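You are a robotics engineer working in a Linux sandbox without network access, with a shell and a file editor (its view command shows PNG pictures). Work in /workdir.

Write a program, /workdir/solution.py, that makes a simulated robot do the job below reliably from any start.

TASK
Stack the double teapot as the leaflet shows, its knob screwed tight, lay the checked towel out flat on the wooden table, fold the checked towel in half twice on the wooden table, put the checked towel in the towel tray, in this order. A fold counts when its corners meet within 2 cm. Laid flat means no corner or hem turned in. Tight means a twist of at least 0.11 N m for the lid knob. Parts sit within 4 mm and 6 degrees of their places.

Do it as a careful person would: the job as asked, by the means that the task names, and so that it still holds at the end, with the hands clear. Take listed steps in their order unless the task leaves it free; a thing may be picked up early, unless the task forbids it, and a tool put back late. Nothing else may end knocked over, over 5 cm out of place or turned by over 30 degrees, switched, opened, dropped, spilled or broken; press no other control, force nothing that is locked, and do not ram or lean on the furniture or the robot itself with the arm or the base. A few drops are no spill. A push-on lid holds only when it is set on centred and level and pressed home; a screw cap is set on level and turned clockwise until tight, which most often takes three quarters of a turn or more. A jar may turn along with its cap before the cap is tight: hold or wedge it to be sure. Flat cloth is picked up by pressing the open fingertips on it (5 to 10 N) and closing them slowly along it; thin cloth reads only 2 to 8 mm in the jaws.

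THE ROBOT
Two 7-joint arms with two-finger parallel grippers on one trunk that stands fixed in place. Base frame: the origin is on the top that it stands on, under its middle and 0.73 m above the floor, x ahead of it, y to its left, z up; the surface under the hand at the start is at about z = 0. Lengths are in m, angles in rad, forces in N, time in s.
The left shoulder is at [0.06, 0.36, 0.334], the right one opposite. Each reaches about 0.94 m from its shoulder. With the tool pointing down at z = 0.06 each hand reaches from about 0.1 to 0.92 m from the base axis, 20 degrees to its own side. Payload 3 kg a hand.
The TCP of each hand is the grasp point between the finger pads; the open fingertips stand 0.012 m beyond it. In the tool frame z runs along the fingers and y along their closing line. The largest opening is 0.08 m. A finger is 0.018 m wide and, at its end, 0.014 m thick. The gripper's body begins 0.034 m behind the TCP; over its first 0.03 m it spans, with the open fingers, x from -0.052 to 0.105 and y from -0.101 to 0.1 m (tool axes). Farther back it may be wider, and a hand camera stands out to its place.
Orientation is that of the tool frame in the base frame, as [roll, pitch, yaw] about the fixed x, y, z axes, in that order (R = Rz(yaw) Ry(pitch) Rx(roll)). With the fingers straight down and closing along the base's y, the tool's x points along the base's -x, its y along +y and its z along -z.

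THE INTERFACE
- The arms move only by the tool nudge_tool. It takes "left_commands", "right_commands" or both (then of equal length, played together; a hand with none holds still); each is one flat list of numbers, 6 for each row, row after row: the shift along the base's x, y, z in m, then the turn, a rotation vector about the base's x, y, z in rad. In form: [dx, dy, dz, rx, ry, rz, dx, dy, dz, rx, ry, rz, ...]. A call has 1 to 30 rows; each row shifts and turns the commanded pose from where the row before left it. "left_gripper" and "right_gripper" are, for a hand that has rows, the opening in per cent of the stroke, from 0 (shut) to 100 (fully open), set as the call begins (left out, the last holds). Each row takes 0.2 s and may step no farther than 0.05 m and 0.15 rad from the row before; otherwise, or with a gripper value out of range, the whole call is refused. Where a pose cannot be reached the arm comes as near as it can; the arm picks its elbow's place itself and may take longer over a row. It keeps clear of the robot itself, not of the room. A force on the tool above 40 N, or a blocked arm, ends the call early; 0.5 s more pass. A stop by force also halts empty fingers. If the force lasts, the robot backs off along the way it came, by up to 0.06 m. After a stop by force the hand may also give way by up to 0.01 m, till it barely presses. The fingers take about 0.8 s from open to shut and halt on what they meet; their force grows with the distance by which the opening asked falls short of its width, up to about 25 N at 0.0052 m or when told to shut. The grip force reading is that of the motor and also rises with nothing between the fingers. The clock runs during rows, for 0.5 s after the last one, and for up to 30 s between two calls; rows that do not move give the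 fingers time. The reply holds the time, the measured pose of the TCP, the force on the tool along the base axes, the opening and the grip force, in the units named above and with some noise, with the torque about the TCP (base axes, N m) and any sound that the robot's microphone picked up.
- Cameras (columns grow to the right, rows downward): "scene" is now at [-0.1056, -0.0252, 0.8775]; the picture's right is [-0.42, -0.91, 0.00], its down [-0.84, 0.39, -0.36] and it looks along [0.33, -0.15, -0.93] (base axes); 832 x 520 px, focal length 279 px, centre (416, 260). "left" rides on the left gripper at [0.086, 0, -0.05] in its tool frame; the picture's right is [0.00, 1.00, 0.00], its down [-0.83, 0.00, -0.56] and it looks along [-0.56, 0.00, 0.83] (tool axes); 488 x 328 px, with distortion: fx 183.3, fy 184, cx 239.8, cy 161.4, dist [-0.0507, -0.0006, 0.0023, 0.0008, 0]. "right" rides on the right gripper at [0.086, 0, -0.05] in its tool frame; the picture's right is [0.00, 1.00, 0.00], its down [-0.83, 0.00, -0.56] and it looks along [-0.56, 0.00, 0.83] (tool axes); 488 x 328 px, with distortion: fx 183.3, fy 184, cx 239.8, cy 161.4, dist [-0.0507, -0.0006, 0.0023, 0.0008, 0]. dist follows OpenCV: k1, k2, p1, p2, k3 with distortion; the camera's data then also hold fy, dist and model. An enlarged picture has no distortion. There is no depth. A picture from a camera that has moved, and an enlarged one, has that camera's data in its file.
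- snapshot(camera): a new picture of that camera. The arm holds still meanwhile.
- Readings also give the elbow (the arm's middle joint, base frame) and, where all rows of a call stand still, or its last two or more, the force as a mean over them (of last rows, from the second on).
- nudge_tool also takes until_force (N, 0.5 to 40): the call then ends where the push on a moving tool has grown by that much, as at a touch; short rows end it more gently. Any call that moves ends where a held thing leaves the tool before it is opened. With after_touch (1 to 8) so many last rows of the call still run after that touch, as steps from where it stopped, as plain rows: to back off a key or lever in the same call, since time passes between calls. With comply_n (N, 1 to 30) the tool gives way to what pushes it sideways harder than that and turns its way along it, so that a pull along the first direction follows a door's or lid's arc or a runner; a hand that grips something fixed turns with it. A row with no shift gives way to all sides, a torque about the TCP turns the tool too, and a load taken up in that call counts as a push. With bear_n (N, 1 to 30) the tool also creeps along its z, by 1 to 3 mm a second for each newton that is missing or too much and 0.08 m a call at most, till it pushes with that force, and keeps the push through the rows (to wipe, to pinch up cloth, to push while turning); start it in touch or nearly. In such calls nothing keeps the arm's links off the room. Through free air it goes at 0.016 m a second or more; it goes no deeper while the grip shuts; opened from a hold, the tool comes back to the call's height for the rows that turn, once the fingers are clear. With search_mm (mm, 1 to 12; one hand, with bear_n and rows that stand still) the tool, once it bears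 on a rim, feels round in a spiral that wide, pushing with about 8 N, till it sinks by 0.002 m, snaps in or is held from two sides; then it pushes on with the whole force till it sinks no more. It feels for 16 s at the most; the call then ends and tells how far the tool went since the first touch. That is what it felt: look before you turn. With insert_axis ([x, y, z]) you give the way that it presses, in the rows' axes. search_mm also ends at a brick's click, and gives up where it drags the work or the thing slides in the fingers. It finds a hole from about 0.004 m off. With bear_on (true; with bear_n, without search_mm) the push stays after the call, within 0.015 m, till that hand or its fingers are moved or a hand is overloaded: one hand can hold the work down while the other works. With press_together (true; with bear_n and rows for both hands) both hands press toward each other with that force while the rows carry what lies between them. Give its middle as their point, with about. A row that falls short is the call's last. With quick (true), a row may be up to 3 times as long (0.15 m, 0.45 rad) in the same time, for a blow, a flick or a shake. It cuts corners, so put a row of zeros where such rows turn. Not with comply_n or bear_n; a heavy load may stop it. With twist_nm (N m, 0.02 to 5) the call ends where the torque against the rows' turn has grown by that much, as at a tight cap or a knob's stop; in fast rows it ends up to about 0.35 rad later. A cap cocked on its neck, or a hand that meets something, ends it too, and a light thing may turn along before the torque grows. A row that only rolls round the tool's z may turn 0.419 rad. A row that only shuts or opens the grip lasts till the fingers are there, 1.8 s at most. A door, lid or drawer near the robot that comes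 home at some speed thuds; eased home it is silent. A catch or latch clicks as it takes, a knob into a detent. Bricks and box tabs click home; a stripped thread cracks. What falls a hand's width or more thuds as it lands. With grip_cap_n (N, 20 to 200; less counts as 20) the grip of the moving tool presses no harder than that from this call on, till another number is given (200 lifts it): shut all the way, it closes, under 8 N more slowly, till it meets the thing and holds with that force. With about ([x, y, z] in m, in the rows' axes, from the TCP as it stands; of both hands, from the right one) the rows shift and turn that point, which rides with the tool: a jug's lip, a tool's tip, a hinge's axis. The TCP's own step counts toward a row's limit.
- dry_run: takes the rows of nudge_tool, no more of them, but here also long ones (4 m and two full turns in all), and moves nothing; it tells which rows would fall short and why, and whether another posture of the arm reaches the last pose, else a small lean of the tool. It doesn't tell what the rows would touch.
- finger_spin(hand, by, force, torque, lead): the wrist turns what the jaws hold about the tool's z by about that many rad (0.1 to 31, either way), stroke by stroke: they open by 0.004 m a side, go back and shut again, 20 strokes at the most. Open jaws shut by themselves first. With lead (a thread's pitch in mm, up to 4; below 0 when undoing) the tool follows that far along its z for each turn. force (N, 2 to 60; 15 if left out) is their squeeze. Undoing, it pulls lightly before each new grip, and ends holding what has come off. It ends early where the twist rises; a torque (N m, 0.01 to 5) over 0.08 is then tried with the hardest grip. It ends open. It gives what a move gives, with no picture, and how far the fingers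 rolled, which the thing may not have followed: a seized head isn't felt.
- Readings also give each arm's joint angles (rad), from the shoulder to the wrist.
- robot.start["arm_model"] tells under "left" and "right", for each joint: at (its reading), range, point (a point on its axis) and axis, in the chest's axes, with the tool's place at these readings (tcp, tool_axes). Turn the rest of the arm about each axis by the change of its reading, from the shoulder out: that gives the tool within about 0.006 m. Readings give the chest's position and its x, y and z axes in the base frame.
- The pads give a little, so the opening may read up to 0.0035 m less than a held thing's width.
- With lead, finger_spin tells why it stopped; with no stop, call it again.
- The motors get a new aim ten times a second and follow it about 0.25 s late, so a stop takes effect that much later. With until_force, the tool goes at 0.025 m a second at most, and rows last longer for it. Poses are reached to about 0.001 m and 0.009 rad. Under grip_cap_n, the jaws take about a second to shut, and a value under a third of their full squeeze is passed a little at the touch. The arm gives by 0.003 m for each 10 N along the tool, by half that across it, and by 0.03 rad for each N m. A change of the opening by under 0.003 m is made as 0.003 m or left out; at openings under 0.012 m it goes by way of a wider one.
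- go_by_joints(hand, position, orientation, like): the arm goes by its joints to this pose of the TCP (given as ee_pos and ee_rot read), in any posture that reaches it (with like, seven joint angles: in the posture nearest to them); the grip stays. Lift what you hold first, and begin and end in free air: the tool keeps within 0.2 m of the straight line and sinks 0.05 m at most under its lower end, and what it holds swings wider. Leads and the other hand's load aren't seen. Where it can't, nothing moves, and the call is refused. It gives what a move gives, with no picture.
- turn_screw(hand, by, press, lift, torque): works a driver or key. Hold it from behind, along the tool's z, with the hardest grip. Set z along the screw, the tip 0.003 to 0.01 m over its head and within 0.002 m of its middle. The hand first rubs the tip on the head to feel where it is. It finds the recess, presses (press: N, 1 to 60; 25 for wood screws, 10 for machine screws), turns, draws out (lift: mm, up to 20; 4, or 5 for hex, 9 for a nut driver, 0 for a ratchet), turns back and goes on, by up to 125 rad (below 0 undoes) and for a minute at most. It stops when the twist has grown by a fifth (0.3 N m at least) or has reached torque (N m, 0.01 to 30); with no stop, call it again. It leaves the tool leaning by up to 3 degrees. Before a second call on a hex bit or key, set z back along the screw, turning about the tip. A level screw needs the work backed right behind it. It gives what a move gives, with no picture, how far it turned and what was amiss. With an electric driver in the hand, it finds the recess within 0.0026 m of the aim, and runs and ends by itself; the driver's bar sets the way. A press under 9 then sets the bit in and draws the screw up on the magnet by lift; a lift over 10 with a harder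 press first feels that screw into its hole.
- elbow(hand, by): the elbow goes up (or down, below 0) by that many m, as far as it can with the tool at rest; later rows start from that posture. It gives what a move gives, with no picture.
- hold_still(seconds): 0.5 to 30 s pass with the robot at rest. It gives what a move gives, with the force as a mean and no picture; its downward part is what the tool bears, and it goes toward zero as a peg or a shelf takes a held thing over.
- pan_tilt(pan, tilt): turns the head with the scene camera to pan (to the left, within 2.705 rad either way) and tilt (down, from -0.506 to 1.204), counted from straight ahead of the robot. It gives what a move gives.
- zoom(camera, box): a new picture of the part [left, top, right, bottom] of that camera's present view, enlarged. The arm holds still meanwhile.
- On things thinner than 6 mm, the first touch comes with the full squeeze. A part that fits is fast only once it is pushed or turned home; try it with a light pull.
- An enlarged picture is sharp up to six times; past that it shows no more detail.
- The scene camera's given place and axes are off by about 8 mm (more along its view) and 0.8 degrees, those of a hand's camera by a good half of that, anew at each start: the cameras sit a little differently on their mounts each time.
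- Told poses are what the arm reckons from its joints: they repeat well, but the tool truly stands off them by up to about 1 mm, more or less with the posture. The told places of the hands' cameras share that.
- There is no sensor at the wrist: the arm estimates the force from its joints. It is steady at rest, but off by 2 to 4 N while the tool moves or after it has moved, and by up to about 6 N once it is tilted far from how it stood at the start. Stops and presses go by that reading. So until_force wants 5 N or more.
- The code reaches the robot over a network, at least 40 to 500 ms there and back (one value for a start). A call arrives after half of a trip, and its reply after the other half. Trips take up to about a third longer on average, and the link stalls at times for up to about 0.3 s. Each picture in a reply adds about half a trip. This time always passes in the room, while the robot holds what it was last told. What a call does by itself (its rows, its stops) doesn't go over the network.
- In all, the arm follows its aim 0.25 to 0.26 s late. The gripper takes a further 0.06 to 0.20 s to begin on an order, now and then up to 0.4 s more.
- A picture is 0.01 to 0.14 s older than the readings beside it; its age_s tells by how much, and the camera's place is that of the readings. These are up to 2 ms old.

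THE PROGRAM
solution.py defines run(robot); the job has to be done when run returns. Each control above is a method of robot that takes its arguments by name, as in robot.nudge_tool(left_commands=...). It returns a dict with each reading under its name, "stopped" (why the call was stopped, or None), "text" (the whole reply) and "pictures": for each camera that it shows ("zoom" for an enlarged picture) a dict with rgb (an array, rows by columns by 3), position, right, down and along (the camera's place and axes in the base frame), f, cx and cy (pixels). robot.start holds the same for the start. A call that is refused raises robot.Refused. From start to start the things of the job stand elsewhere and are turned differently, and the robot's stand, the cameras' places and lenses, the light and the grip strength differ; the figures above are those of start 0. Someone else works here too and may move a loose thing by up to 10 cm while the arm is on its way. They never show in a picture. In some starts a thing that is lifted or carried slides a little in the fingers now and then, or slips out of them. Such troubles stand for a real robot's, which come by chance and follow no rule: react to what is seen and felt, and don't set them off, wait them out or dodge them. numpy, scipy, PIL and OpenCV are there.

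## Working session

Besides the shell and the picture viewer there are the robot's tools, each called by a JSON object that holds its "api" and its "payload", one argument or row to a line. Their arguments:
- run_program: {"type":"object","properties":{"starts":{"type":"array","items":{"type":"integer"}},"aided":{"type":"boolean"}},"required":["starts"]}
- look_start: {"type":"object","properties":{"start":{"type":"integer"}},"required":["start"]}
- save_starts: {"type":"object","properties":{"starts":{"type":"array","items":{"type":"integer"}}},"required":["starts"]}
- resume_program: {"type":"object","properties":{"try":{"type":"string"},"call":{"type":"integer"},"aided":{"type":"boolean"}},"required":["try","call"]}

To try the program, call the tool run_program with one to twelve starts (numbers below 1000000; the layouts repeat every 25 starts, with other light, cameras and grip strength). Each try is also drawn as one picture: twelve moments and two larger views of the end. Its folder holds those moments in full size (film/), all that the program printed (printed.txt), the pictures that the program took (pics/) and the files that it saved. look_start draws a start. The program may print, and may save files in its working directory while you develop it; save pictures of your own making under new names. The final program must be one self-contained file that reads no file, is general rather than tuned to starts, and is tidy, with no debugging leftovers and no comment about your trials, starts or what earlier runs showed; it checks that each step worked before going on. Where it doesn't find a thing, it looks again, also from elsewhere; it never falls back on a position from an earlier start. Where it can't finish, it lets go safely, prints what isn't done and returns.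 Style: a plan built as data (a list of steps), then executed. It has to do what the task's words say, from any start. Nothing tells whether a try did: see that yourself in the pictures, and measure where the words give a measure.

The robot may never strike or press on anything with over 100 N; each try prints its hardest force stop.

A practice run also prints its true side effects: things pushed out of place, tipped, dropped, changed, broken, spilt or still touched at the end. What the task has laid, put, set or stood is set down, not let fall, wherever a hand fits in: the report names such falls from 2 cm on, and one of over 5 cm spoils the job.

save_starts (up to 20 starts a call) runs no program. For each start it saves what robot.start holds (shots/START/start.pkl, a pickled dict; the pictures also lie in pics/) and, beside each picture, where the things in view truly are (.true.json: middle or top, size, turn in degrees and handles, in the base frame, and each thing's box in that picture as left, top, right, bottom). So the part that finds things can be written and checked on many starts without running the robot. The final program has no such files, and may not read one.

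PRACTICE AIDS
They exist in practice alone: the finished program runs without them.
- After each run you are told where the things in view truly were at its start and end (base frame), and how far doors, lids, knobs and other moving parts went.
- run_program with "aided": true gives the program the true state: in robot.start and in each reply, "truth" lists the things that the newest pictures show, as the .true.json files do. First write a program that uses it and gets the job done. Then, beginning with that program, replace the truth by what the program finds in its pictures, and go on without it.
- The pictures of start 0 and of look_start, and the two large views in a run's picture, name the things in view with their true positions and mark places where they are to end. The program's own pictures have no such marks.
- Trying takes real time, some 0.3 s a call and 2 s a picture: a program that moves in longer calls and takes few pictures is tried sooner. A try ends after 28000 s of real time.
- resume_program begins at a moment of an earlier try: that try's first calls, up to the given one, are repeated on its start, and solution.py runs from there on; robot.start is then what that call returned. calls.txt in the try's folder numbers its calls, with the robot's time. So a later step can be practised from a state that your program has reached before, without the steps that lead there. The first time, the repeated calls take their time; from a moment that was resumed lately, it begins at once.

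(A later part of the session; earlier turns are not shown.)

{"api": "run_program", "payload": {
  "starts": [27,35,41,49,32,33,34,37,26,31],
  "aided": true
}}

```text
start 27: the program ran to its end; ended at 50 s after 24 calls; force stops 0; side effects: none; picture: runs/100_start27/film.png
truly, at the start (base frame, m): enamel kettle middle [0.396, -0.524, 0.06], turned 0.0 degrees; enamel teapot middle [0.365, -0.676, 0.05], turned 0.0 degrees; tea strainer middle [0.519, -0.755, 0.032], turned 6.0 degrees; teapot lid middle [0.598, -0.668, 0.026], turned 81.0 degrees; knob collar middle [0.569, -0.51, 0.014], turned -161.0 degrees; lid knob middle [0.58, -0.424, 0.01], turned 43.0 degrees; checked towel middle [0.437, -0.214, 0.01], its own corners [[0.56, -0.355, 0.001], [0.588, -0.083, 0.001], [0.429, -0.217, 0.013], [0.272, -0.336, 0.002]], 59% lying open; wooden table top [0.21, -0.265, 0.0], turned 90.0 degrees; towel tray top [0.352, 0.113, 0.004], turned 65.0 degrees; drying board middle [0.425, -0.586, 0.005], turned 90.0 degrees
truly, at the end (base frame, m): enamel kettle middle [0.396, -0.524, 0.06], turned 0.0 degrees; enamel teapot middle [0.365, -0.676, 0.05], turned 0.0 degrees; tea strainer middle [0.519, -0.755, 0.032], turned 6.0 degrees; teapot lid middle [0.598, -0.668, 0.026], turned 81.0 degrees; knob collar middle [0.569, -0.51, 0.014], turned -161.0 degrees; lid knob middle [0.58, -0.424, 0.01], turned 43.0 degrees; checked towel middle [0.437, -0.214, 0.01], its own corners [[0.56, -0.355, 0.001], [0.588, -0.083, 0.001], [0.429, -0.217, 0.013], [0.272, -0.336, 0.002]], 59% lying open; wooden table top [0.21, -0.265, 0.0], turned 90.0 degrees; towel tray top [0.352, 0.113, 0.004], turned 65.0 degrees; drying board middle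 [0.425, -0.586, 0.005], turned 90.0 degrees

start 35: the program ran to its end; ended at 58 s after 24 calls; force stops 0; side effects: none; picture: runs/100_start35/film.png
truly, at the start (base frame, m): enamel kettle middle [0.372, -0.518, 0.06], turned 0.0 degrees; enamel teapot middle [0.339, -0.67, 0.05], turned 0.0 degrees; tea strainer middle [0.419, -0.772, 0.028], turned -91.0 degrees; teapot lid middle [0.502, -0.679, 0.03], turned 175.0 degrees; knob collar middle [0.549, -0.342, 0.004], turned -88.0 degrees; lid knob middle [0.525, -0.57, 0.02], turned -174.0 degrees; checked towel middle [0.348, -0.243, 0.01], its own corners [[0.512, -0.335, 0.001], [0.447, -0.069, 0.001], [0.344, -0.247, 0.013], [0.234, -0.414, 0.002]], 60% lying open; wooden table top [0.21, -0.265, 0.0], turned 90.0 degrees; towel tray top [0.362, 0.058, 0.004], turned 86.0 degrees; drying board middle [0.4, -0.58, 0.005], turned 90.0 degrees; towel tray middle [0.362, 0.058, 0.015], turned 86.0 degrees; teapot leaflet middle [0.109, -0.71, 0.133], turned 86.0 degrees
truly, at the end (base frame, m): enamel kettle middle [0.372, -0.518, 0.06], turned 0.0 degrees; enamel teapot middle [0.339, -0.67, 0.05], turned 0.0 degrees; tea strainer middle [0.419, -0.772, 0.028], turned -91.0 degrees; teapot lid middle [0.502, -0.679, 0.03], turned 175.0 degrees; knob collar middle [0.549, -0.342, 0.004], turned -88.0 degrees; lid knob middle [0.525, -0.57, 0.02], turned -174.0 degrees; checked towel middle [0.348, -0.243, 0.01], its own corners [[0.512, -0.335, 0.001], [0.447, -0.069, 0.001], [0.344, -0.247, 0.013], [0.234, -0.414, 0.002]], 60% lying open; wooden table top [0.21, -0.265, 0.0], turned 90.0 degrees; towel tray top [0.362, 0.058, 0.004], turned 86.0 degrees; drying board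 middle [0.4, -0.58, 0.005], turned 90.0 degrees; teapot leaflet middle [0.109, -0.71, 0.133], turned 86.0 degrees

start 41: the program ran to its end; ended at 109 s after 46 calls; force stops 0; side effects: none; picture: runs/100_start41/film.png
truly, at the start (base frame, m): enamel kettle middle [0.374, -0.542, 0.06], turned -178.0 degrees; enamel teapot middle [0.339, -0.753, 0.045], turned -178.0 degrees; tea strainer middle [0.583, -0.676, 0.028], turned -101.0 degrees; teapot lid middle [0.507, -0.758, 0.02], turned 105.0 degrees; knob collar middle [0.566, -0.451, 0.011], turned 56.0 degrees; lid knob middle [0.457, -0.407, 0.01], turned -93.0 degrees; checked towel middle [0.42, -0.221, 0.01], its own corners [[0.557, -0.348, 0.001], [0.556, -0.075, 0.001], [0.413, -0.224, 0.013], [0.269, -0.36, 0.002]], 59% lying open; wooden table top [0.21, -0.265, 0.0], turned 90.0 degrees; towel tray top [0.418, 0.11, 0.004], turned 99.0 degrees; teapot leaflet middle [0.104, -0.727, 0.133], turned 90.0 degrees; towel tray middle [0.418, 0.11, 0.015], turned 99.0 degrees
truly, at the end (base frame, m): enamel kettle middle [0.374, -0.542, 0.06], turned -178.0 degrees; enamel teapot middle [0.339, -0.753, 0.045], turned -178.0 degrees; tea strainer middle [0.583, -0.676, 0.028], turned -101.0 degrees; teapot lid middle [0.507, -0.758, 0.02], turned 105.0 degrees; knob collar middle [0.566, -0.451, 0.011], turned 56.0 degrees; lid knob middle [0.457, -0.407, 0.01], turned -93.0 degrees; checked towel middle [0.42, -0.221, 0.01], its own corners [[0.557, -0.348, 0.001], [0.556, -0.075, 0.001], [0.413, -0.224, 0.013], [0.269, -0.36, 0.002]], 59% lying open; wooden table top [0.21, -0.265, 0.0], turned 90.0 degrees; towel tray top [0.418, 0.11, 0.004], turned 99.0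 degrees; drying board middle [0.4, -0.58, 0.005], turned 90.0 degrees

start 49: the program ran to its end; ended at 45 s after 24 calls; force stops 0; side effects: none; picture: runs/100_start49/film.png
truly, at the start (base frame, m): enamel kettle middle [0.372, -0.518, 0.06], turned 0.0 degrees; enamel teapot middle [0.339, -0.67, 0.05], turned 0.0 degrees; tea strainer middle [0.354, -0.771, 0.028], turned 4.0 degrees; teapot lid middle [0.553, -0.766, 0.02], turned -90.0 degrees; knob collar middle [0.473, -0.384, 0.004], turned -20.0 degrees; lid knob middle [0.588, -0.655, 0.01], turned 145.0 degrees; checked towel middle [0.376, -0.235, 0.01], its own corners [[0.526, -0.348, 0.001], [0.495, -0.074, 0.001], [0.37, -0.24, 0.013], [0.24, -0.388, 0.002]], 60% lying open; wooden table top [0.21, -0.265, 0.0], turned 90.0 degrees; towel tray top [0.37, 0.083, 0.004], turned 96.0 degrees; towel tray middle [0.37, 0.083, 0.015], turned 96.0 degrees; drying board middle [0.4, -0.58, 0.005], turned 90.0 degrees
truly, at the end (base frame, m): enamel kettle middle [0.372, -0.518, 0.06], turned 0.0 degrees; enamel teapot middle [0.339, -0.67, 0.05], turned 0.0 degrees; tea strainer middle [0.354, -0.771, 0.028], turned 4.0 degrees; teapot lid middle [0.553, -0.766, 0.02], turned -90.0 degrees; knob collar middle [0.473, -0.384, 0.004], turned -20.0 degrees; lid knob middle [0.588, -0.655, 0.01], turned 145.0 degrees; checked towel middle [0.376, -0.235, 0.01], its own corners [[0.526, -0.348, 0.001], [0.495, -0.074, 0.001], [0.37, -0.24, 0.013], [0.24, -0.388, 0.002]], 60% lying open; wooden table top [0.21, -0.265, 0.0], turned 90.0 degrees; towel tray top [0.37, 0.083, 0.004], turned 96.0 degrees; drying board middle [0.4, -0.58, 0.005], turned 90.0 degrees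; teapot leaflet middle [0.112, -0.716, 0.133], turned 91.0 degrees

start 32: the program ran to its end; ended at 479 s after 301 calls; force stops 0; side effects: none; picture: runs/100_start32/film.png
truly, at the start (base frame, m): enamel kettle middle [0.559, -0.315, 0.06], turned 45.0 degrees; enamel teapot middle [0.687, -0.496, 0.048], turned -45.0 degrees; tea strainer middle [0.789, -0.452, 0.028], turned -60.0 degrees; teapot lid middle [0.733, -0.237, 0.03], turned 41.0 degrees; knob collar middle [0.534, -0.108, 0.004], turned -45.0 degrees; lid knob middle [0.559, -0.172, 0.01], turned 62.0 degrees; checked towel middle [0.38, -0.057, 0.01], its own corners [[0.567, -0.04, 0.001], [0.365, 0.138, 0.014], [0.378, -0.066, 0.013], [0.383, -0.262, 0.002]], 60% lying open; wooden table top [0.265, -0.251, 0.0], turned 135.0 degrees; towel tray top [0.191, 0.112, 0.004], turned 135.0 degrees; teapot leaflet middle [0.475, -0.657, 0.133], turned 127.0 degrees; drying board middle [0.622, -0.339, 0.005], turned 135.0 degrees
truly, at the end (base frame, m): enamel kettle middle [0.559, -0.315, 0.06], turned 45.0 degrees; enamel teapot middle [0.56, -0.312, 0.142], turned 43.0 degrees; tea strainer middle [0.556, -0.315, 0.167], turned -179.0 degrees; teapot lid middle [0.555, -0.314, 0.207], turned -80.0 degrees; knob collar middle [0.555, -0.314, 0.213], turned -173.0 degrees; lid knob middle [0.555, -0.314, 0.227], turned -60.0 degrees; checked towel middle [0.467, -0.034, 0.01], its own corners [[0.408, 0.039, 0.006], [0.413, -0.096, 0.021], [0.411, -0.144, 0.008], [0.419, -0.118, 0.008]], 25% lying open; wooden table top [0.265, -0.251, 0.0], turned 135.0 degrees; towel tray top [0.187, 0.117, 0.004], turned 134.0 degrees

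start 33: the program ran to its end; ended at 514 s after 306 calls; force stops 0; side effects: none; picture: runs/100_start33/film.png
truly, at the start (base frame, m): enamel kettle middle [0.559, -0.315, 0.06], turned 45.0 degrees; enamel teapot middle [0.643, -0.446, 0.05], turned 45.0 degrees; tea strainer middle [0.796, -0.44, 0.028], turned -114.0 degrees; teapot lid middle [0.777, -0.231, 0.021], turned -125.0 degrees; knob collar middle [0.536, -0.085, 0.005], turned 112.0 degrees; lid knob middle [0.751, -0.489, 0.01], turned 125.0 degrees; checked towel middle [0.393, -0.059, 0.01], its own corners [[0.577, -0.021, 0.001], [0.353, 0.137, 0.001], [0.391, -0.066, 0.012], [0.418, -0.262, 0.002]], 59% lying open; wooden table top [0.265, -0.251, 0.0], turned 135.0 degrees; towel tray top [0.192, 0.142, 0.004], turned 139.0 degrees; teapot leaflet middle [0.46, -0.613, 0.133], turned 139.0 degrees; drying board middle [0.622, -0.339, 0.005], turned 135.0 degrees
truly, at the end (base frame, m): enamel kettle middle [0.559, -0.315, 0.06], turned 45.0 degrees; enamel teapot middle [0.561, -0.314, 0.142], turned 46.0 degrees; tea strainer middle [0.56, -0.317, 0.167], turned 161.0 degrees; teapot lid middle [0.561, -0.317, 0.207], turned 149.0 degrees; knob collar middle [0.561, -0.317, 0.213], turned -32.0 degrees; lid knob middle [0.561, -0.317, 0.227], turned 64.0 degrees; checked towel middle [0.399, -0.13, 0.001], its own corners [[0.413, 0.123, 0.001], [0.162, -0.184, 0.001], [0.385, -0.372, 0.001], [0.56, -0.082, 0.001]], 98% lying open; wooden table top [0.265, -0.251, 0.0], turned 135.0 degrees; towel tray top [0.192, 0.142, 0.004], turned 139.0 degrees

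start 34: the program ran to its end; ended at 683 s after 424 calls; force stops 0; side effects: towel tray was pushed out of place; picture: runs/100_start34/film.png
truly, at the start (base frame, m): enamel kettle middle [0.523, -0.28, 0.06], turned 45.0 degrees; enamel teapot middle [0.608, -0.411, 0.05], turned 45.0 degrees; tea strainer middle [0.743, -0.435, 0.028], turned 123.0 degrees; teapot lid middle [0.653, -0.172, 0.03], turned -129.0 degrees; knob collar middle [0.801, -0.359, 0.004], turned 76.0 degrees; lid knob middle [0.719, -0.314, 0.02], turned 67.0 degrees; checked towel middle [0.354, -0.063, 0.01], its own corners [[0.539, -0.028, 0.001], [0.317, 0.134, 0.001], [0.353, -0.07, 0.013], [0.375, -0.267, 0.002]], 59% lying open; wooden table top [0.23, -0.216, 0.0], turned 135.0 degrees; towel tray top [0.164, 0.176, 0.004], turned 123.0 degrees; teapot leaflet middle [0.409, -0.563, 0.133], turned 140.0 degrees; drying board middle [0.587, -0.304, 0.005], turned 135.0 degrees
truly, at the end (base frame, m): enamel kettle middle [0.524, -0.279, 0.06], turned 45.0 degrees; enamel teapot middle [0.527, -0.277, 0.142], turned 45.0 degrees; tea strainer middle [0.526, -0.279, 0.167], turned 82.0 degrees; teapot lid middle [0.526, -0.279, 0.207], turned 94.0 degrees; knob collar middle [0.526, -0.28, 0.213], turned -61.0 degrees; lid knob middle [0.526, -0.279, 0.227], turned -54.0 degrees; checked towel middle [0.177, 0.158, 0.014], its own corners [[0.114, 0.074, 0.02], [0.128, 0.065, 0.028], [0.122, 0.055, 0.005], [0.137, 0.073, 0.01]], 24% lying open; wooden table top [0.23, -0.216, 0.0], turned 135.0 degrees; towel tray top [0.192, 0.123, 0.004], turned 124.0 degrees; towel tray middle [0.192, 0.123, 0.015], turned 124.0 degrees

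start 37: the program ran to its end; ended at 434 s after 281 calls; force stops 2, the hardest at 40 N; side effects: none; picture: runs/100_start37/film.png
truly, at the start (base frame, m): enamel kettle middle [0.558, -0.316, 0.06], turned 45.0 degrees; enamel teapot middle [0.698, -0.502, 0.046], turned -126.0 degrees; tea strainer middle [0.82, -0.277, 0.032], turned 147.0 degrees; teapot lid middle [0.857, -0.382, 0.02], turned -89.0 degrees; knob collar middle [0.572, -0.047, 0.004], turned 131.0 degrees; lid knob middle [0.718, -0.18, 0.01], turned -179.0 degrees; checked towel middle [0.315, -0.086, 0.01], its own corners [[0.502, -0.074, 0.001], [0.3, 0.113, 0.001], [0.312, -0.094, 0.013], [0.313, -0.292, 0.002]], 59% lying open; wooden table top [0.265, -0.251, 0.0], turned 135.0 degrees; towel tray top [0.144, 0.168, 0.004], turned 121.0 degrees; drying board middle [0.622, -0.339, 0.005], turned 135.0 degrees; teapot leaflet middle [0.463, -0.617, 0.133], turned 135.0 degrees
truly, at the end (base frame, m): enamel kettle middle [0.559, -0.315, 0.06], turned 45.0 degrees; enamel teapot middle [0.561, -0.313, 0.142], turned 43.0 degrees; tea strainer middle [0.558, -0.315, 0.167], turned 145.0 degrees; teapot lid middle [0.558, -0.315, 0.207], turned 150.0 degrees; knob collar middle [0.558, -0.315, 0.213], turned -31.0 degrees; lid knob middle [0.558, -0.315, 0.227], turned 23.0 degrees; checked towel middle [0.422, -0.038, 0.006], its own corners [[0.391, -0.143, 0.01], [0.404, -0.155, 0.006], [0.392, -0.151, 0.001], [0.391, -0.14, 0.001]], 27% lying open; wooden table top [0.265, -0.251, 0.0], turned 135.0 degrees; towel tray top [0.144, 0.168, 0.004], turned 121.0 degrees; drying board middle [0.622, -0.339, 0.005], turned 135.0 degrees

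start 26: the program ran to its end; ended at 305 s after 224 calls; force stops 0; side effects: none; picture: runs/100_start26/film.png
truly, at the start (base frame, m): enamel kettle middle [0.594, -0.351, 0.06], turned 45.0 degrees; enamel teapot middle [0.713, -0.506, 0.05], turned -25.0 degrees; tea strainer middle [0.798, -0.398, 0.038], turned -105.0 degrees; teapot lid middle [0.673, -0.174, 0.03], turned -22.0 degrees; knob collar middle [0.882, -0.442, 0.004], turned 75.0 degrees; lid knob middle [0.779, -0.221, 0.01], turned 25.0 degrees; checked towel middle [0.381, -0.181, 0.01], its own corners [[0.566, -0.15, 0.001], [0.346, 0.016, 0.001], [0.379, -0.189, 0.013], [0.4, -0.386, 0.002]], 60% lying open; wooden table top [0.301, -0.286, 0.0], turned 135.0 degrees; towel tray top [0.246, 0.097, 0.004], turned 139.0 degrees; teapot leaflet middle [0.485, -0.632, 0.133], turned 126.0 degrees; drying board middle [0.658, -0.375, 0.005], turned 135.0 degrees
truly, at the end (base frame, m): enamel kettle middle [0.595, -0.351, 0.06], turned 45.0 degrees; enamel teapot middle [0.598, -0.351, 0.142], turned 46.0 degrees; tea strainer middle [0.597, -0.355, 0.167], turned -102.0 degrees; teapot lid middle [0.598, -0.356, 0.207], turned -51.0 degrees; knob collar middle [0.525, -0.074, 0.004], turned 116.0 degrees; lid knob middle [0.779, -0.221, 0.01], turned 25.0 degrees; checked towel middle [0.381, -0.181, 0.01], its own corners [[0.566, -0.15, 0.001], [0.346, 0.016, 0.001], [0.379, -0.189, 0.013], [0.4, -0.386, 0.002]], 60% lying open; wooden table top [0.301, -0.286, 0.0], turned 135.0 degrees; towel tray top [0.246, 0.097, 0.004], turned 139.0 degrees; drying board middle [0.658, -0.375, 0.005], turned 135.0 degrees; towel tray middle [0.246, 0.097, 0.015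], turned 139.0 degrees

start 31: the program ran to its end; ended at 605 s after 325 calls; force stops 1, the hardest at 40 N; side effects: none; picture: runs/100_start31/film.png
truly, at the start (base frame, m): enamel kettle middle [0.559, -0.315, 0.06], turned 45.0 degrees; enamel teapot middle [0.746, -0.462, 0.045], turned 141.0 degrees; tea strainer middle [0.779, -0.324, 0.038], turned -160.0 degrees; teapot lid middle [0.716, -0.271, 0.03], turned 135.0 degrees; knob collar middle [0.638, -0.092, 0.004], turned 46.0 degrees; lid knob middle [0.743, -0.208, 0.01], turned -8.0 degrees; checked towel middle [0.325, -0.135, 0.01], its own corners [[0.512, -0.127, 0.001], [0.317, 0.065, 0.001], [0.323, -0.143, 0.013], [0.317, -0.34, 0.002]], 60% lying open; wooden table top [0.265, -0.251, 0.0], turned 135.0 degrees; towel tray top [0.171, 0.154, 0.004], turned 120.0 degrees; teapot leaflet middle [0.456, -0.608, 0.133], turned 137.0 degrees; drying board middle [0.622, -0.339, 0.005], turned 135.0 degrees
truly, at the end (base frame, m): enamel kettle middle [0.559, -0.316, 0.06], turned 45.0 degrees; enamel teapot middle [0.562, -0.316, 0.142], turned 36.0 degrees; tea strainer middle [0.558, -0.319, 0.167], turned -12.0 degrees; teapot lid middle [0.557, -0.319, 0.207], turned 43.0 degrees; knob collar middle [0.557, -0.319, 0.213], turned -66.0 degrees; lid knob middle [0.557, -0.319, 0.227], turned -128.0 degrees; checked towel middle [0.192, 0.141, 0.01], its own corners [[0.128, 0.044, 0.006], [0.145, 0.036, 0.016], [0.142, 0.032, 0.005], [0.152, 0.038, 0.005]], 26% lying open; wooden table top [0.265, -0.251, 0.0], turned 135.0 degrees; towel tray top [0.171, 0.154, 0.004], turned 120.0 degrees; towel tray middle [0.171, 0.154, 0.015], turned 120.0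 degrees
```

```bash
cd /workdir; ./sm 100
```

```text
26: !! put the collar on the | the collar does not go into its place c83-117; !! put the collar on the | the collar does not go into its place c118-142; !! put the collar on the | the collar does not go into its place c143-167; !! put the collar on the | the collar does not go into its place c168-192; !! put the collar on the | the collar does not go into its place c193-217; 
27: !! move parts that would | no clear way for the right arm c16-16; !! move parts that would | no clear way for the right arm c18-24; !! move parts that would | no clear way for the right arm c24-24; !! move parts that would | no clear way for the right arm c24-24; 
31: call 216 in row 2 (right hand): the torque grew by the amount asked; the commande [] [0.5602, -0.3189, 0.2304]; ok find c16 move c16 teapot c55 strainer c76 lid c97 collar c118 knob c139 screw c219; pinch l 2.8 r 2.4; see .1129 [290 394 293 389] mis 14 c249 o1.0 t0.007 z [1 1]; pinch l 2.9 r 2.7; see .0597 [304 204 306 197] mis 9 c268 F1 [-12,-1,-3] [-8,9,0]; scoop l 4.8 r 5.5; see .0308 [141 203 150 211] mis 10 c299 F2 13 [[-3,0,11],[-2,3,10],[-2,-2,1],[-9,7,1]] z33; scoop r 5.0; TRAY 24 [[-18,-1,6],[-1,5,16],[0,0,5],[3,11,5]] 0.038 c325; ok lay c249 fold c268 fold c299 towel c325; 
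32: !! put the knob on the st | the fingers missed the knob c100-109; call 187 in row 2 (right hand): the torque grew by the amount asked; the commande [] [0.5585, -0.314, 0.2304]; ok find c16 move c16 teapot c37 strainer c58 lid c79 collar c100 knob c138 screw c190; pinch l 2.3 r 2.3; see .1130 [290 372 294 394] mis 14 c219 o0.99 t0.009 z [1 1]; !! lay | is not lying flat c193-219; see .1131 [291 365 297 396] mis 19 c222 o0.99 t0.009 z [1 1]; pinch l 2.3 r 2.3; see .1140 [289 386 289 392] mis 16 c245 o1.0 t0.01 z [1 7]; !! lay | is not lying flat c219-245; see .1140 [290 389 288 395] mis 17 c248 o1.0 t0.01 z [1 7]; pinch l 2.6 r 2.6; see .0602 [302 205 308 197] mis 8 c267 F1 [-12,5,-2] [-16,21,9]; scoop l 4.3 r 2.6; see .0286 [115 219 121 207] mis 38 c298 F2 183 [[-148,113,6],[-49,21,21],[-16,-14,8],[-29,10,8]] z38; !! fold again | is not neatly folded twice c267-298; see .0291 [115 230 130 207] mis 27 c301 F2 183 [[-148,113,6],[-49,21,21],[-16,-14,8],[-29,10,8]] z38; !! fold again | is not neatly folded once c298-301; !! fold once | is not lying flat c301-301; 
33: call 170 in row 2 (right hand): the torque grew by the amount asked; the commande [] [0.5597, -0.316, 0.2257]; ok find c16 move c16 teapot c37 strainer c58 lid c79 collar c100 knob c121 screw c173; pinch l 2.4 r 2.7; see .1139 [289 362 301 393] mis 29 c202 o1.0 t0.007 z [1 1]; !! lay | is not lying flat c176-202; see .1139 [289 362 300 396] mis 27 c205 o1.0 t0.007 z [1 1]; pinch l 2.4 r 3.0; see .1093 [287 344 302 398] mis 12 c228 o0.96 t0.018 z [1 3]; !! lay | is not lying flat c202-228; see .1091 [286 344 299 397] mis 13 c231 o0.96 t0.018 z [1 3]; pinch l 2.4 r 3.0; see .1118 [297 335 311 398] mis 35 c254 o0.96 t0.02 z [1 1]; !! lay | is not lying flat c228-254; see .1107 [294 336 308 396] mis 22 c257 o0.96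 t0.02 z [1 1]; pinch l 2.4 r 2.7; see .1127 [297 389 259 398] mis 37 c280 o0.97 t0.017 z [1 1]; !! lay | is not lying flat c254-280; see .1125 [296 389 260 396] mis 37 c283 o0.97 t0.017 z [1 1]; pinch l 2.4 r 2.1; see .1116 [290 335 309 394] mis 31 c306 o0.98 t0.014 z [1 1]; !! lay | is not lying flat c280-306; 
34: call 48 in row 5 (right hand): the held thing left the tool; the commanded pose [] [0.7433, -0.4349, 0.2095]; !! put the strainer in th | stopped in row 5 (right hand): the held thing left the tool; the commanded pose is now the c37-48; call 69 in row 5 (right hand): the held thing left the tool; the commanded pose ['heardd'] [0.7487, -0.4408, 0.2484]; !! put the strainer in th | stopped in row 5 (right hand): the held thing left the tool; the commanded pose is now the c50-69; !! put the knob on the st | the knob is no longer where it was c160-166; !! put the knob on the st | the knob is no longer where it was c168-174; call 252 in row 3 (right hand): the torque grew by the amount asked; the commande [] [0.5255, -0.2782, 0.2289]; ok find c16 move c16 teapot c37 strainer c118 lid c139 collar c160 knob c203 screw c255; pinch l 2.5 r 2.9; see .1129 [290 364 302 392] mis 23 c284 o1.0 t0.01 z [1 1]; !! lay | is not lying flat c258-284; see .1131 [290 367 300 393] mis 22 c287 o1.0 t0.01 z [1 1]; pinch l 2.5 r 1.8; see .1145 [290 393 288 407] mis 27 c310 o1.0 t0.01 z [6 9]; !! lay | is not lying flat c284-310; see .1140 [290 392 288 402] mis 23 c313 o1.0 t0.01 z [6 9]; pinch l 2.9 r 2.5; see .0604 [303 205 310 197] mis 9 c332 F1 [-13,5,-2] [-23,19,7]; call 343 in row 2 (left hand): the held thing left the tool; the commanded pose i [] [0.2586, 0.0147, 0.0144]; scoop l 3.2 r 4.3; see .0311 [139 204 156 210] mis 7 c366 F2 32 [[-7,7,22],[-22,12,19],[-5,-10,1],[-23,17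,5]] z26; scoop r 6.5; TRAY 27 [[-20,14,16],[-16,17,29],[0,0,14],[-6,25,9]] 0.058 c394; !! put in the t | is not wholly in the tray c366-394; see .0291 [145 217 153 188] mis 9 c397 F2 27 [[-311,-51,16],[-307,-48,29],[-291,-65,14],[-297,-39,9]] z58; scoop r 4.7; call 420 ["right(row 3: the arm would meet the robot's body; short by 0.007 m and 0.0 rad)"] [0.1447, 0.1661, 0.0217]; TRAY 25 [[-19,8,20],[-3,11,28],[0,0,5],[-2,23,10]] 0.04 c424; ok lay c313 fold c332 fold c366 towel c424; 
35: !! move parts that would | no clear way for the right arm c16-16; !! move parts that would | no clear way for the right arm c18-24; !! move parts that would | no clear way for the right arm c24-24; !! move parts that would | no clear way for the right arm c24-24; 
37: call 182 in row 2 (right hand): the torque grew by the amount asked; the commande [] [0.5579, -0.3151, 0.2274]; ok find c28 move c28 teapot c49 strainer c70 lid c91 collar c112 knob c133 screw c185; pinch l 2.6 r 2.9; see .1136 [292 397 290 398] mis 20 c216 o1.0 t0.011 z [6 1]; pinch l 2.9 r 2.6; see .0602 [304 205 308 199] mis 8 c235 F1 [-12,1,-4] [-10,7,1]; scoop l 4.0 r 4.6; call 265 ['right(row 2: joint 6, 7 at its end (1 is at the shoulder); short by 0.033 m and '] [0.4301, -0.1529, 0.1251]; !! fold again | the right arm falls short c235-265; call 267 ['right(row 2: joint 6, 7 at its end (1 is at the shoulder); short by 0.014 m and '] [0.4289, -0.154, 0.1303]; !! backing off | the right arm falls short c265-267; call 269 ['right(row 1: joint 6, 7 at its end (1 is at the shoulder); short by 0.02 m and 0'] [0.4283, -0.1533, 0.1312]; !! fold again | the right arm falls short c267-269; call 271 ['right(row 2: joint 6, 7 at its end (1 is at the shoulder); short by 0.014 m and '] [0.4267, -0.1547, 0.1376]; !! backing off | the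 right arm falls short c269-271; call 273 ['right(row 1: joint 6, 7 at its end (1 is at the shoulder); short by 0.02 m and 0'] [0.4263, -0.154, 0.1385]; !! fold again | the right arm falls short c271-273; call 275 ['right(row 2: joint 6, 7 at its end (1 is at the shoulder); short by 0.014 m and '] [0.4247, -0.1551, 0.1435]; !! backing off | the right arm falls short c273-275; call 277 ['right(row 1: joint 6, 7 at its end (1 is at the shoulder); short by 0.019 m and '] [0.424, -0.1544, 0.1457]; !! fold again | the right arm falls short c275-277; call 279 ['right(row 2: joint 6, 7 at its end (1 is at the shoulder); short by 0.014 m and '] [0.4222, -0.1559, 0.1506]; !! backing off | the right arm falls short c277-279; call 281 ['right(row 1: joint 6, 7 at its end (1 is at the shoulder); short by 0.019 m and '] [0.4217, -0.1552, 0.1522]; !! fold again | the right arm falls short c279-281; 
41: !! find the things | no clear way for the right arm c0-22; !! move parts that would | no clear way for the right arm c38-38; !! move parts that would | no clear way for the right arm c40-46; !! move parts that would | no clear way for the right arm c46-46; !! move parts that would | no clear way for the right arm c46-46; 
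49: !! move parts that would | no clear way for the right arm c16-16; !! move parts that would | no clear way for the right arm c18-24; !! move parts that would | no clear way for the right arm c24-24; !! move parts that would | no clear way for the right arm c24-24; 
```

```bash
cd /workdir && ls && wc -l src/*.py && ls runs | tail -15 && cat mk mx sm
```

```text
__pycache__
dev
lg
mk
mx
pics
runs
shots
sm
solution.py
src
start0
tab.txt
  111 src/a_geom.py
  148 src/b_arm.py
  155 src/c_view.py
   90 src/d_shapes.py
  177 src/e_fit.py
   56 src/f_table.py
   85 src/g_scene.py
  163 src/h_survey.py
  179 src/i_grasp.py
  154 src/j_teapot.py
  118 src/k_outline.py
  165 src/l_cloth.py
  252 src/m_towel.py
   69 src/z_plan.py
 1922 total
095_start9
096_start4
097_start6
098_start6
099_start13
100_start26
100_start27
100_start31
100_start32
100_start33
100_start34
100_start35
100_start37
100_start41
100_start49
#!/bin/bash
# mk [extras...]: build solution.py from src (plus development files)
cd /workdir; cat src/[a-z]_*.py "$@" > solution.py; python -m py_compile solution.py
#!/bin/bash
cd /workdir; python dev/gen.py; ./mk dev/x_dbg.py dev/x_state.py dev/x_t.py "$@" dev/x_e.py
#!/bin/bash
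# sm RUN [width]: compact logs
/workdir/lg $1 ${2:-140} | grep -v "spike" | sed 's/ (F[-0-9]* z[-0-9.]*)//g; s/ the towel out flat//; s/the towel //g; s/ open \([0-9.]*\) top / o\1 t/; s/  */ /g; s/ok the c[0-9]* that.*tight c/STACK c/; s/ok things.* screw c/STACK c/;s/TROUBLE/!!/; s/ hem \[[-0-9,]*\]//; s/see 0\./see ./' | grep -v "^[0-9]* ok [a-z]* c[0-9]*$" | awk '/^--/{printf "\n%s: ",substr($2,10); next}{sub(/^[0-9]+ /,""); printf "%s; ",$0}'; echo
```

```bash
cd /workdir && cat src/g_scene.py src/h_survey.py src/z_plan.py
```

```text
# ---------------------------------------------------------------- what stands where, and ways round it

def box_distance(points, low, high):
    beyond = np.maximum(low - points, points - high)
    return norm(np.maximum(beyond, 0)) + np.minimum(beyond.max(-1), 0)


def segment_distance(points, a, b):
    share = np.clip((points - a) @ (b - a) / ((b - a) @ (b - a) + 1e-12), 0, 1)
    return norm(points - a - share[:, None] * (b - a))


def within_reach(arm, pose):
    """The pose, drawn toward the shoulder or pushed from it till the arm reaches it."""
    step = -0.008 * arm.strain(pose) * heading(arm.azimuth(pose.p))
    for _ in range(40):
        if not arm.strain(pose):
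            break
        pose = shifted(pose, step)
    return pose


class Scene:
    """The robot and all that it knows of the table."""

    def __init__(self, robot):
        self.rig = Rig(robot)
        self.left, self.right = self.arms = self.rig.left, self.rig.right
        self.table = self.board = self.leaflet = self.tray = self.towel = self.outline = None
        self.things, self.stacked = {}, [KETTLE]

    def obstacles(self, things=None, without=()):
        """Points on all that stands on the table."""
        things = self.things if things is None else things
        solids = [(pose, kind.solid) for kind, pose in things.items() if kind not in without]
        solids += [(self.leaflet, LEAFLET_SOLID), (self.tray, TRAY_RIM)]
        return np.vstack([-UP] + [carry(pose, points) for pose, points in solids if pose is not None])

    def off_board(self, points):
        """How far points are outside the board's outline."""
        if self.board is None:
            return np.ones(points.shape[:-1])
        return box_distance(carry(inverse(self.board), points)[..., :2], -BOARD_HALF, BOARD_HALF)

    def headroom(self, tool, gap):
        """How far the fingers, and the rest of the hand, are above table and board."""
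        corners = carry(tool, np.array([box(*corner) for corner in hand_boxes(gap)]))
        heights = (corners[..., 2] - BOARD_TOP * (self.off_board(corners) < 0.003)).min(1)
        return heights[:4].min(), heights[4:].min()

    def room(self, arm, tool, gap, points):
        """The least distance from the hand and the arm to the points."""
        elbow, wrist, _ = arm.joints(tool)
        knuckle = tool.p - WRIST_BACK * tool.R[:, 2]
        links = min(segment_distance(points, a, b).min() - radius
                    for a, b, radius in ((knuckle, wrist, 0.065), (wrist, elbow, 0.07), (elbow, arm.shoulder, 0.08)))
        local = carry(inverse(tool), points[norm(points - tool.p) < 0.25])
        hand = box_distance(local[:, None], *hand_boxes(gap).transpose(1, 0, 2)).min(initial=0.1)
        return min(links, hand, wrist[2] - 0.08, self.headroom(tool, gap)[1])

    def travel(self, arm, goal, **options):
        """Moves the arm to the goal by the lowest way that is clear, also for what it holds."""
        points, gap = self.obstacles(), max(arm.gap, options.get("gap", 0))
        tree, ways = cKDTree(points), []

        def room(tool):
            held = 1.0 if arm.load is None else tree.query(carry(compose(tool, arm.load.pose), arm.load.kind.solid))[0].min()
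            return min(held, self.room(arm, tool, gap, points))

        start = arm.pose
        ends = [(end.p, 0.7 * room(end) - 0.001) for end in (start, goal)]
        for height in (0, 0.12, 0.17, 0.22, 0.27, 0.32, 0.38):
            stops = [within_reach(arm, Pose(at_height(end.p, height), end.R)) for end in (start, goal) if height > end.p[2] + 0.01] + [goal]
            poses = [arm.leg(a, b)(u) for a, b in zip([start] + stops, stops)
                     for u in np.linspace(0, 1, 3 + int(norm(b.p - a.p) / 0.02 + abs(arm.roll(b) - arm.roll(a)) / 0.2))]
            slack = min(room(pose) - min([0.02] + [least + 0.15 * norm(pose.p - p) for p, least in ends]) for pose in poses)
            ways.append((slack, stops))
            if slack >= 0:
                break
        slack, stops = best(ways)[0]
        if slack < -0.012:
            raise Trouble("no clear way for the %s arm" % arm.name)
        arm.go(*stops, **options)


# ---------------------------------------------------------------- looking for the things

PARTS = [TEAPOT, LID, STRAINER, KNOB, COLLAR]
SURE = 0.33
PARKED = Pose(np.array([0.46, 0.36, 0.38]), tool_rot(np.pi))
# Poses from which the kettle's rim shows how the camera sits: yaw from the arm's direction, height, shift in the tool's x and y.
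RIM_VIEWS = [(225, 0.29, -0.06, 0), (320, 0.21, -0.02, 0.03), (225, 0.17, 0, -0.02), (115, 0.21, -0.01, 0.03)]


def overhead(scene, point, height=0.44):
    """A pose of the right hand from which its camera looks nearly straight down on the point."""
    out = scene.table.out
    return within_reach(scene.right, Pose(at_height(point - 0.03 * out, height), tool_rot(scene.table.facing + np.pi, unit(-UP - 0.2 * out))))


def look_at_patch(scene, middle, along=0.185, out=0.125):
    return look(scene.right, at_height(middle, 0) + box([-along, -out, 0], [along, out, 0]) @ [scene.table.along, scene.table.out, UP])


def hide_thing(views, kind, pose):
    for view, hull in itertools.product(views, kind.hulls):
        view.hide(carry(pose, hull))


def spot_kettle(scene):
    """A wide view of the table, and about where the kettle is in it."""
    arm = scene.right
    for azimuth in rad([15, -15, 45]):
        lookout = Pose(at_height(arm.shoulder + 0.5 * heading(azimuth), 0.47), tool_rot(azimuth + rad(190), unit(-UP - 0.2 * heading(azimuth))))
        scene.rig.follow({hand: [within_reach(hand, Pose(at_height(hand.pose.p, max(hand.pose.p[2], 0.38)), hand.pose.R)), goal]
                          for hand, goal in ((arm, lookout), (scene.left, PARKED))}, gap=STROKE)
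        view = look(arm)
        scene.table = Table([view])
        spots = candidates(KETTLE, [view], scene.table.spots(arm.shoulder, 0.9, 2), 1)
        if spots:
            return view, spots[0]
    raise Trouble("the kettle is not in view")


def calibrate(scene):
    """Measures the kettle's place and the error of the camera's mount from views of the kettle's rim."""
    arm, kettle, rim = scene.right, scene.things[KETTLE], KETTLE.edges[:2]
    views, poses = [], []
    for yaw, height, x, y in RIM_VIEWS:
        R = tool_rot(arm.azimuth(kettle.p) + rad(yaw))
        scene.travel(arm, within_reach(arm, Pose(at_height(kettle.p, height) + R @ [x, y, 0], R)))
        views.append(look(arm, ball(kettle.p + UP * KETTLE.height, 0.062)))
        poses.append(fit(KETTLE, [shifted(kettle, UP * z) for z in (-0.008, 0, 0.008)], views[-1:], 0.016, 0.003, LEVEL)[1])

    def errors(x, found, size):
        pose = shifted(kettle, np.r_[x[6:], 0])
        return np.concatenate([robust_misfit(pose, view.remount(x[:6]), f, size) for view, f in zip(views, found)] + [x[:3] / 0.004, x[3:6] / 0.008])

    x = np.r_[arm.mount, 0, 0]
    for size in (3.0, 0.8, 0.6):
        found = [matches(rim, pose, view, 0.0008) for pose, view in zip(poses, views)]
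        x = least_squares(errors, x, args=(found, size), x_scale=0.001).x
        errors(x, found, size)
        poses = [shifted(kettle, np.r_[x[6:], 0])] * len(views)
    if min(quality(rim, poses[0], [view]) for view in views) < 0.45:
        raise Trouble("the views of the kettle do not agree")
    arm.mount, scene.things[KETTLE] = x[:6], poses[0]


def survey(scene):
    """Finds the table's edge, the board, the leaflet, the tray, the kettle and the loose parts."""
    arm = scene.right
    scene.things.clear()
    wide, spot = spot_kettle(scene)
    out, along = scene.table.out, scene.table.along
    middle = spot + 0.05 * along + 0.07 * out
    arm.go(overhead(scene, middle))
    whole = look_at_patch(scene, middle, 0.4, 0.26)
    tiles = [look_at_patch(scene, middle + 0.17 * i * along + 0.11 * j * out) for i in (-1, 1) for j in (-1, 1)]
    found = detect(KETTLE, [whole], scene.table.spots(middle, 0.4))
    if not found or found[0][0] < SURE:
        raise Trouble("the kettle is not in view")
    kettle = found[0][1]
    scene.things[KETTLE] = Pose(at_height(kettle.p + UP * 0.1 @ kettle.R.T, BOARD_TOP), np.eye(3))
    spots = scene.table.spots(kettle.p, 0.55, 2)
    score, leaflet = find_leaflet([wide, whole], spots[(spots - kettle.p) @ out < -0.08], scene.table.facing)
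    scene.leaflet = leaflet if score > 0.7 else None
    calibrate(scene)
    for view in [wide, whole] + tiles:
        view.remount(arm.mount)
    scene.table, scene.tray = Table([wide, whole]), find_tray([wide])
    scene.board = find_board([whole], scene.things[KETTLE], scene.table.facing)
    scene.things[KETTLE] = with_limbs(KETTLE, scene.things[KETTLE], tiles)[1]
    hide_thing(tiles, KETTLE, scene.things[KETTLE])
    for kind in PARTS:
        found = detect(kind, tiles, scene.table.spots(middle, 0.5))
        if found and found[0][0] > 0.4:
            scene.things[kind] = with_limbs(kind, found[0][1], tiles)[1] if kind.limbs else found[0][1]
            hide_thing(tiles, kind, scene.things[kind])
    for kind in PARTS:
        if kind not in scene.things:
            seek(scene, kind, middle, tiles)


def close_views(scene, kind, pose):
    """Two pictures of a thing from close by, taken where nothing hides it; none if there is no such place."""
    arm, middle = scene.right, carry(pose, kind.centre)
    points, options = scene.obstacles(without=[kind]), []
    above = points[points[:, 2] > middle[2]].tolist() + [-UP]
    for lean, rises in ((0, (0.1, 0.15)), (15, (0.1, 0.15, 0.2)), (30, (0.12, 0.18, 0.25))):
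        for yaw, rise in itertools.product(rad(np.arange(0, 360, 20)), rises):
            R = tool_rot(yaw, leaning(heading(arm.azimuth(middle)), rad(lean)))
            pair = [within_reach(arm, Pose(middle + R @ [-0.02, side, -rise - kind.height / 2], R)) for side in (-0.045, 0.045)]
            if not all(arm.reaches(tool) and hand_pixels(tool, middle[None])[0, 1] < 195 for tool in pair):
                continue
            room = min(scene.room(arm, tool, STROKE, points) for tool in pair)
            sight = min(segment_distance(np.array(above), middle, carry(tool, HAND_CAMERA.p)).min() for tool in pair) - kind.radius
            if room > 0.012:
                options.append((60 * min(sight, 0.005) - 0.3 * abs(arm.roll(pair[0]) - arm.roll(arm.pose)) - 6 * rise, pair))
        if options:
            break
    views = []
    for tool in sorted(best(options)[0][1] if options else [], key=lambda tool: norm(tool.p - arm.pose.p)):
        scene.travel(arm, tool, gap=STROKE)
        views.append(look(arm, ball(middle, norm(kind.solid - kind.centre).max() + 0.015)))
    return views


def inspect(scene, kind, pose):
    """Measures a thing that should be near the pose; tells whether it is there."""
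    views = close_views(scene, kind, pose)
    middle = carry(pose, kind.centre)
    guesses = [kind.resting(middle, axis) for axis in kind.axes]
    if middle[2] > 0.09:
        guesses = [shifted(guess, middle - carry(guess, kind.centre)) for guess in guesses]
    score, pose = fit(kind, guesses, views, 0.012, thorough=True) if views else (0.0, pose)
    if score > SURE:
        scene.things[kind] = with_limbs(kind, pose, views)[1] if kind.limbs else pose
    else:
        scene.things.pop(kind, None)
    return score > SURE


def seek(scene, kind, near, views=()):
    """Looks for a loose part, first near a point and then from other places over the table."""
    scene.things.pop(kind, None)
    out, along, kettle = scene.table.out, scene.table.along, scene.things[KETTLE].p
    places = [near, near + 0.12 * along] + [kettle + a * along + b * out for a, b in ((0.2, 0.12), (-0.15, 0.12), (0.2, -0.1), (-0.15, -0.1), (-0.45, 0))]
    for place in [None] * bool(views) + places:
        if place is not None:
            scene.travel(scene.right, overhead(scene, place, 0.36), gap=STROKE)
            views = [look_at_patch(scene, place, 0.21, 0.15)]
            for other, pose in scene.things.items():
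                hide_thing(views, other, pose)
        for score, pose in detect(kind, views, scene.table.spots(near, 0.9))[:2]:
            if score > 0.15 and inspect(scene, kind, pose):
                return
    raise Trouble("the %s is nowhere to be seen" % kind.name)


def locate(scene, kind):
    """The pose of a loose part as it is now."""
    last = scene.things.get(kind)
    if last is None or not inspect(scene, kind, last):
        seek(scene, kind, (last or scene.things[KETTLE]).p)
    return scene.things[kind]


# ---------------------------------------------------------------- the plan

Step = namedtuple("Step", "name action arguments tries")
PLAN = [
    Step("find the things", survey, (), 3),
    Step("move parts that would be hard to reach", clear_the_way, (), 4),
    Step("set the teapot on the kettle", stack, (TEAPOT,), 5),
    Step("put the strainer in the teapot", stack, (STRAINER,), 5),
    Step("put the lid on the strainer", stack, (LID,), 5),
    Step("put the collar on the stud", stack, (COLLAR,), 5),
    Step("put the knob on the stud", stack, (KNOB,), 5),
    Step("screw the knob tight", screw_knob, (), 2),
    Step("find the tray", find_the_tray, (), 2),
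    Step("lay the towel out flat", lay_flat, (), 6),
    Step("fold the towel once", fold_once, (), 6),
    Step("fold the towel again", fold_twice, (), 6),
    Step("put the towel in the tray", put_in_tray, (), 4),
]


def back_off(scene):
    """Draws the hands up from whatever went wrong; empty fingers open first."""
    for arm in (scene.right, scene.left):
        if arm.pose.p[2] < 0.3:
            if not holds(arm):
                arm.set_gap(min(arm.gap + 0.015, STROKE))
            arm.go(within_reach(arm, shifted(arm.pose, -0.04 * arm.pose.R[:, 2])), speed=0.1)


def let_go(scene):
    """Sets down what is still held."""
    if holds(scene.right):
        kind = scene.right.load.kind
        set_down(scene, [goal for place in free_places(scene, kind, scene.things) for goal in spun(place)])


def trouble_with(scene, name, action, *arguments):
    """Runs an action; gives what went wrong, or None."""
    try:
        action(scene, *arguments)
    except (Trouble, scene.rig.robot.Refused) as trouble:
        print("%s: %s" % (name, trouble))
        return trouble
    return None


def carry_out(scene, plan):
    """Works through the steps, repeating those that fail or come undone; gives the steps that are left."""
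    index, failures = 0, [0] * len(plan)
    while index < len(plan) and failures[index] < plan[index].tries:
        step = plan[index]
        trouble = trouble_with(scene, step.name, step.action, *step.arguments)
        if trouble is None:
            index += 1
        elif isinstance(trouble, Undone):
            index -= 1
        else:
            failures[index] += 1
            scene.outline = None
            for remedy in (put_down, back_off):
                trouble_with(scene, "backing off", remedy)
    return plan[index:]


def run(robot):
    scene = Scene(robot)
    left = carry_out(scene, PLAN)
    trouble_with(scene, "letting go", let_go)
    print("Not done: " + "; ".join(step.name for step in left) if left else "The job is done.")
```

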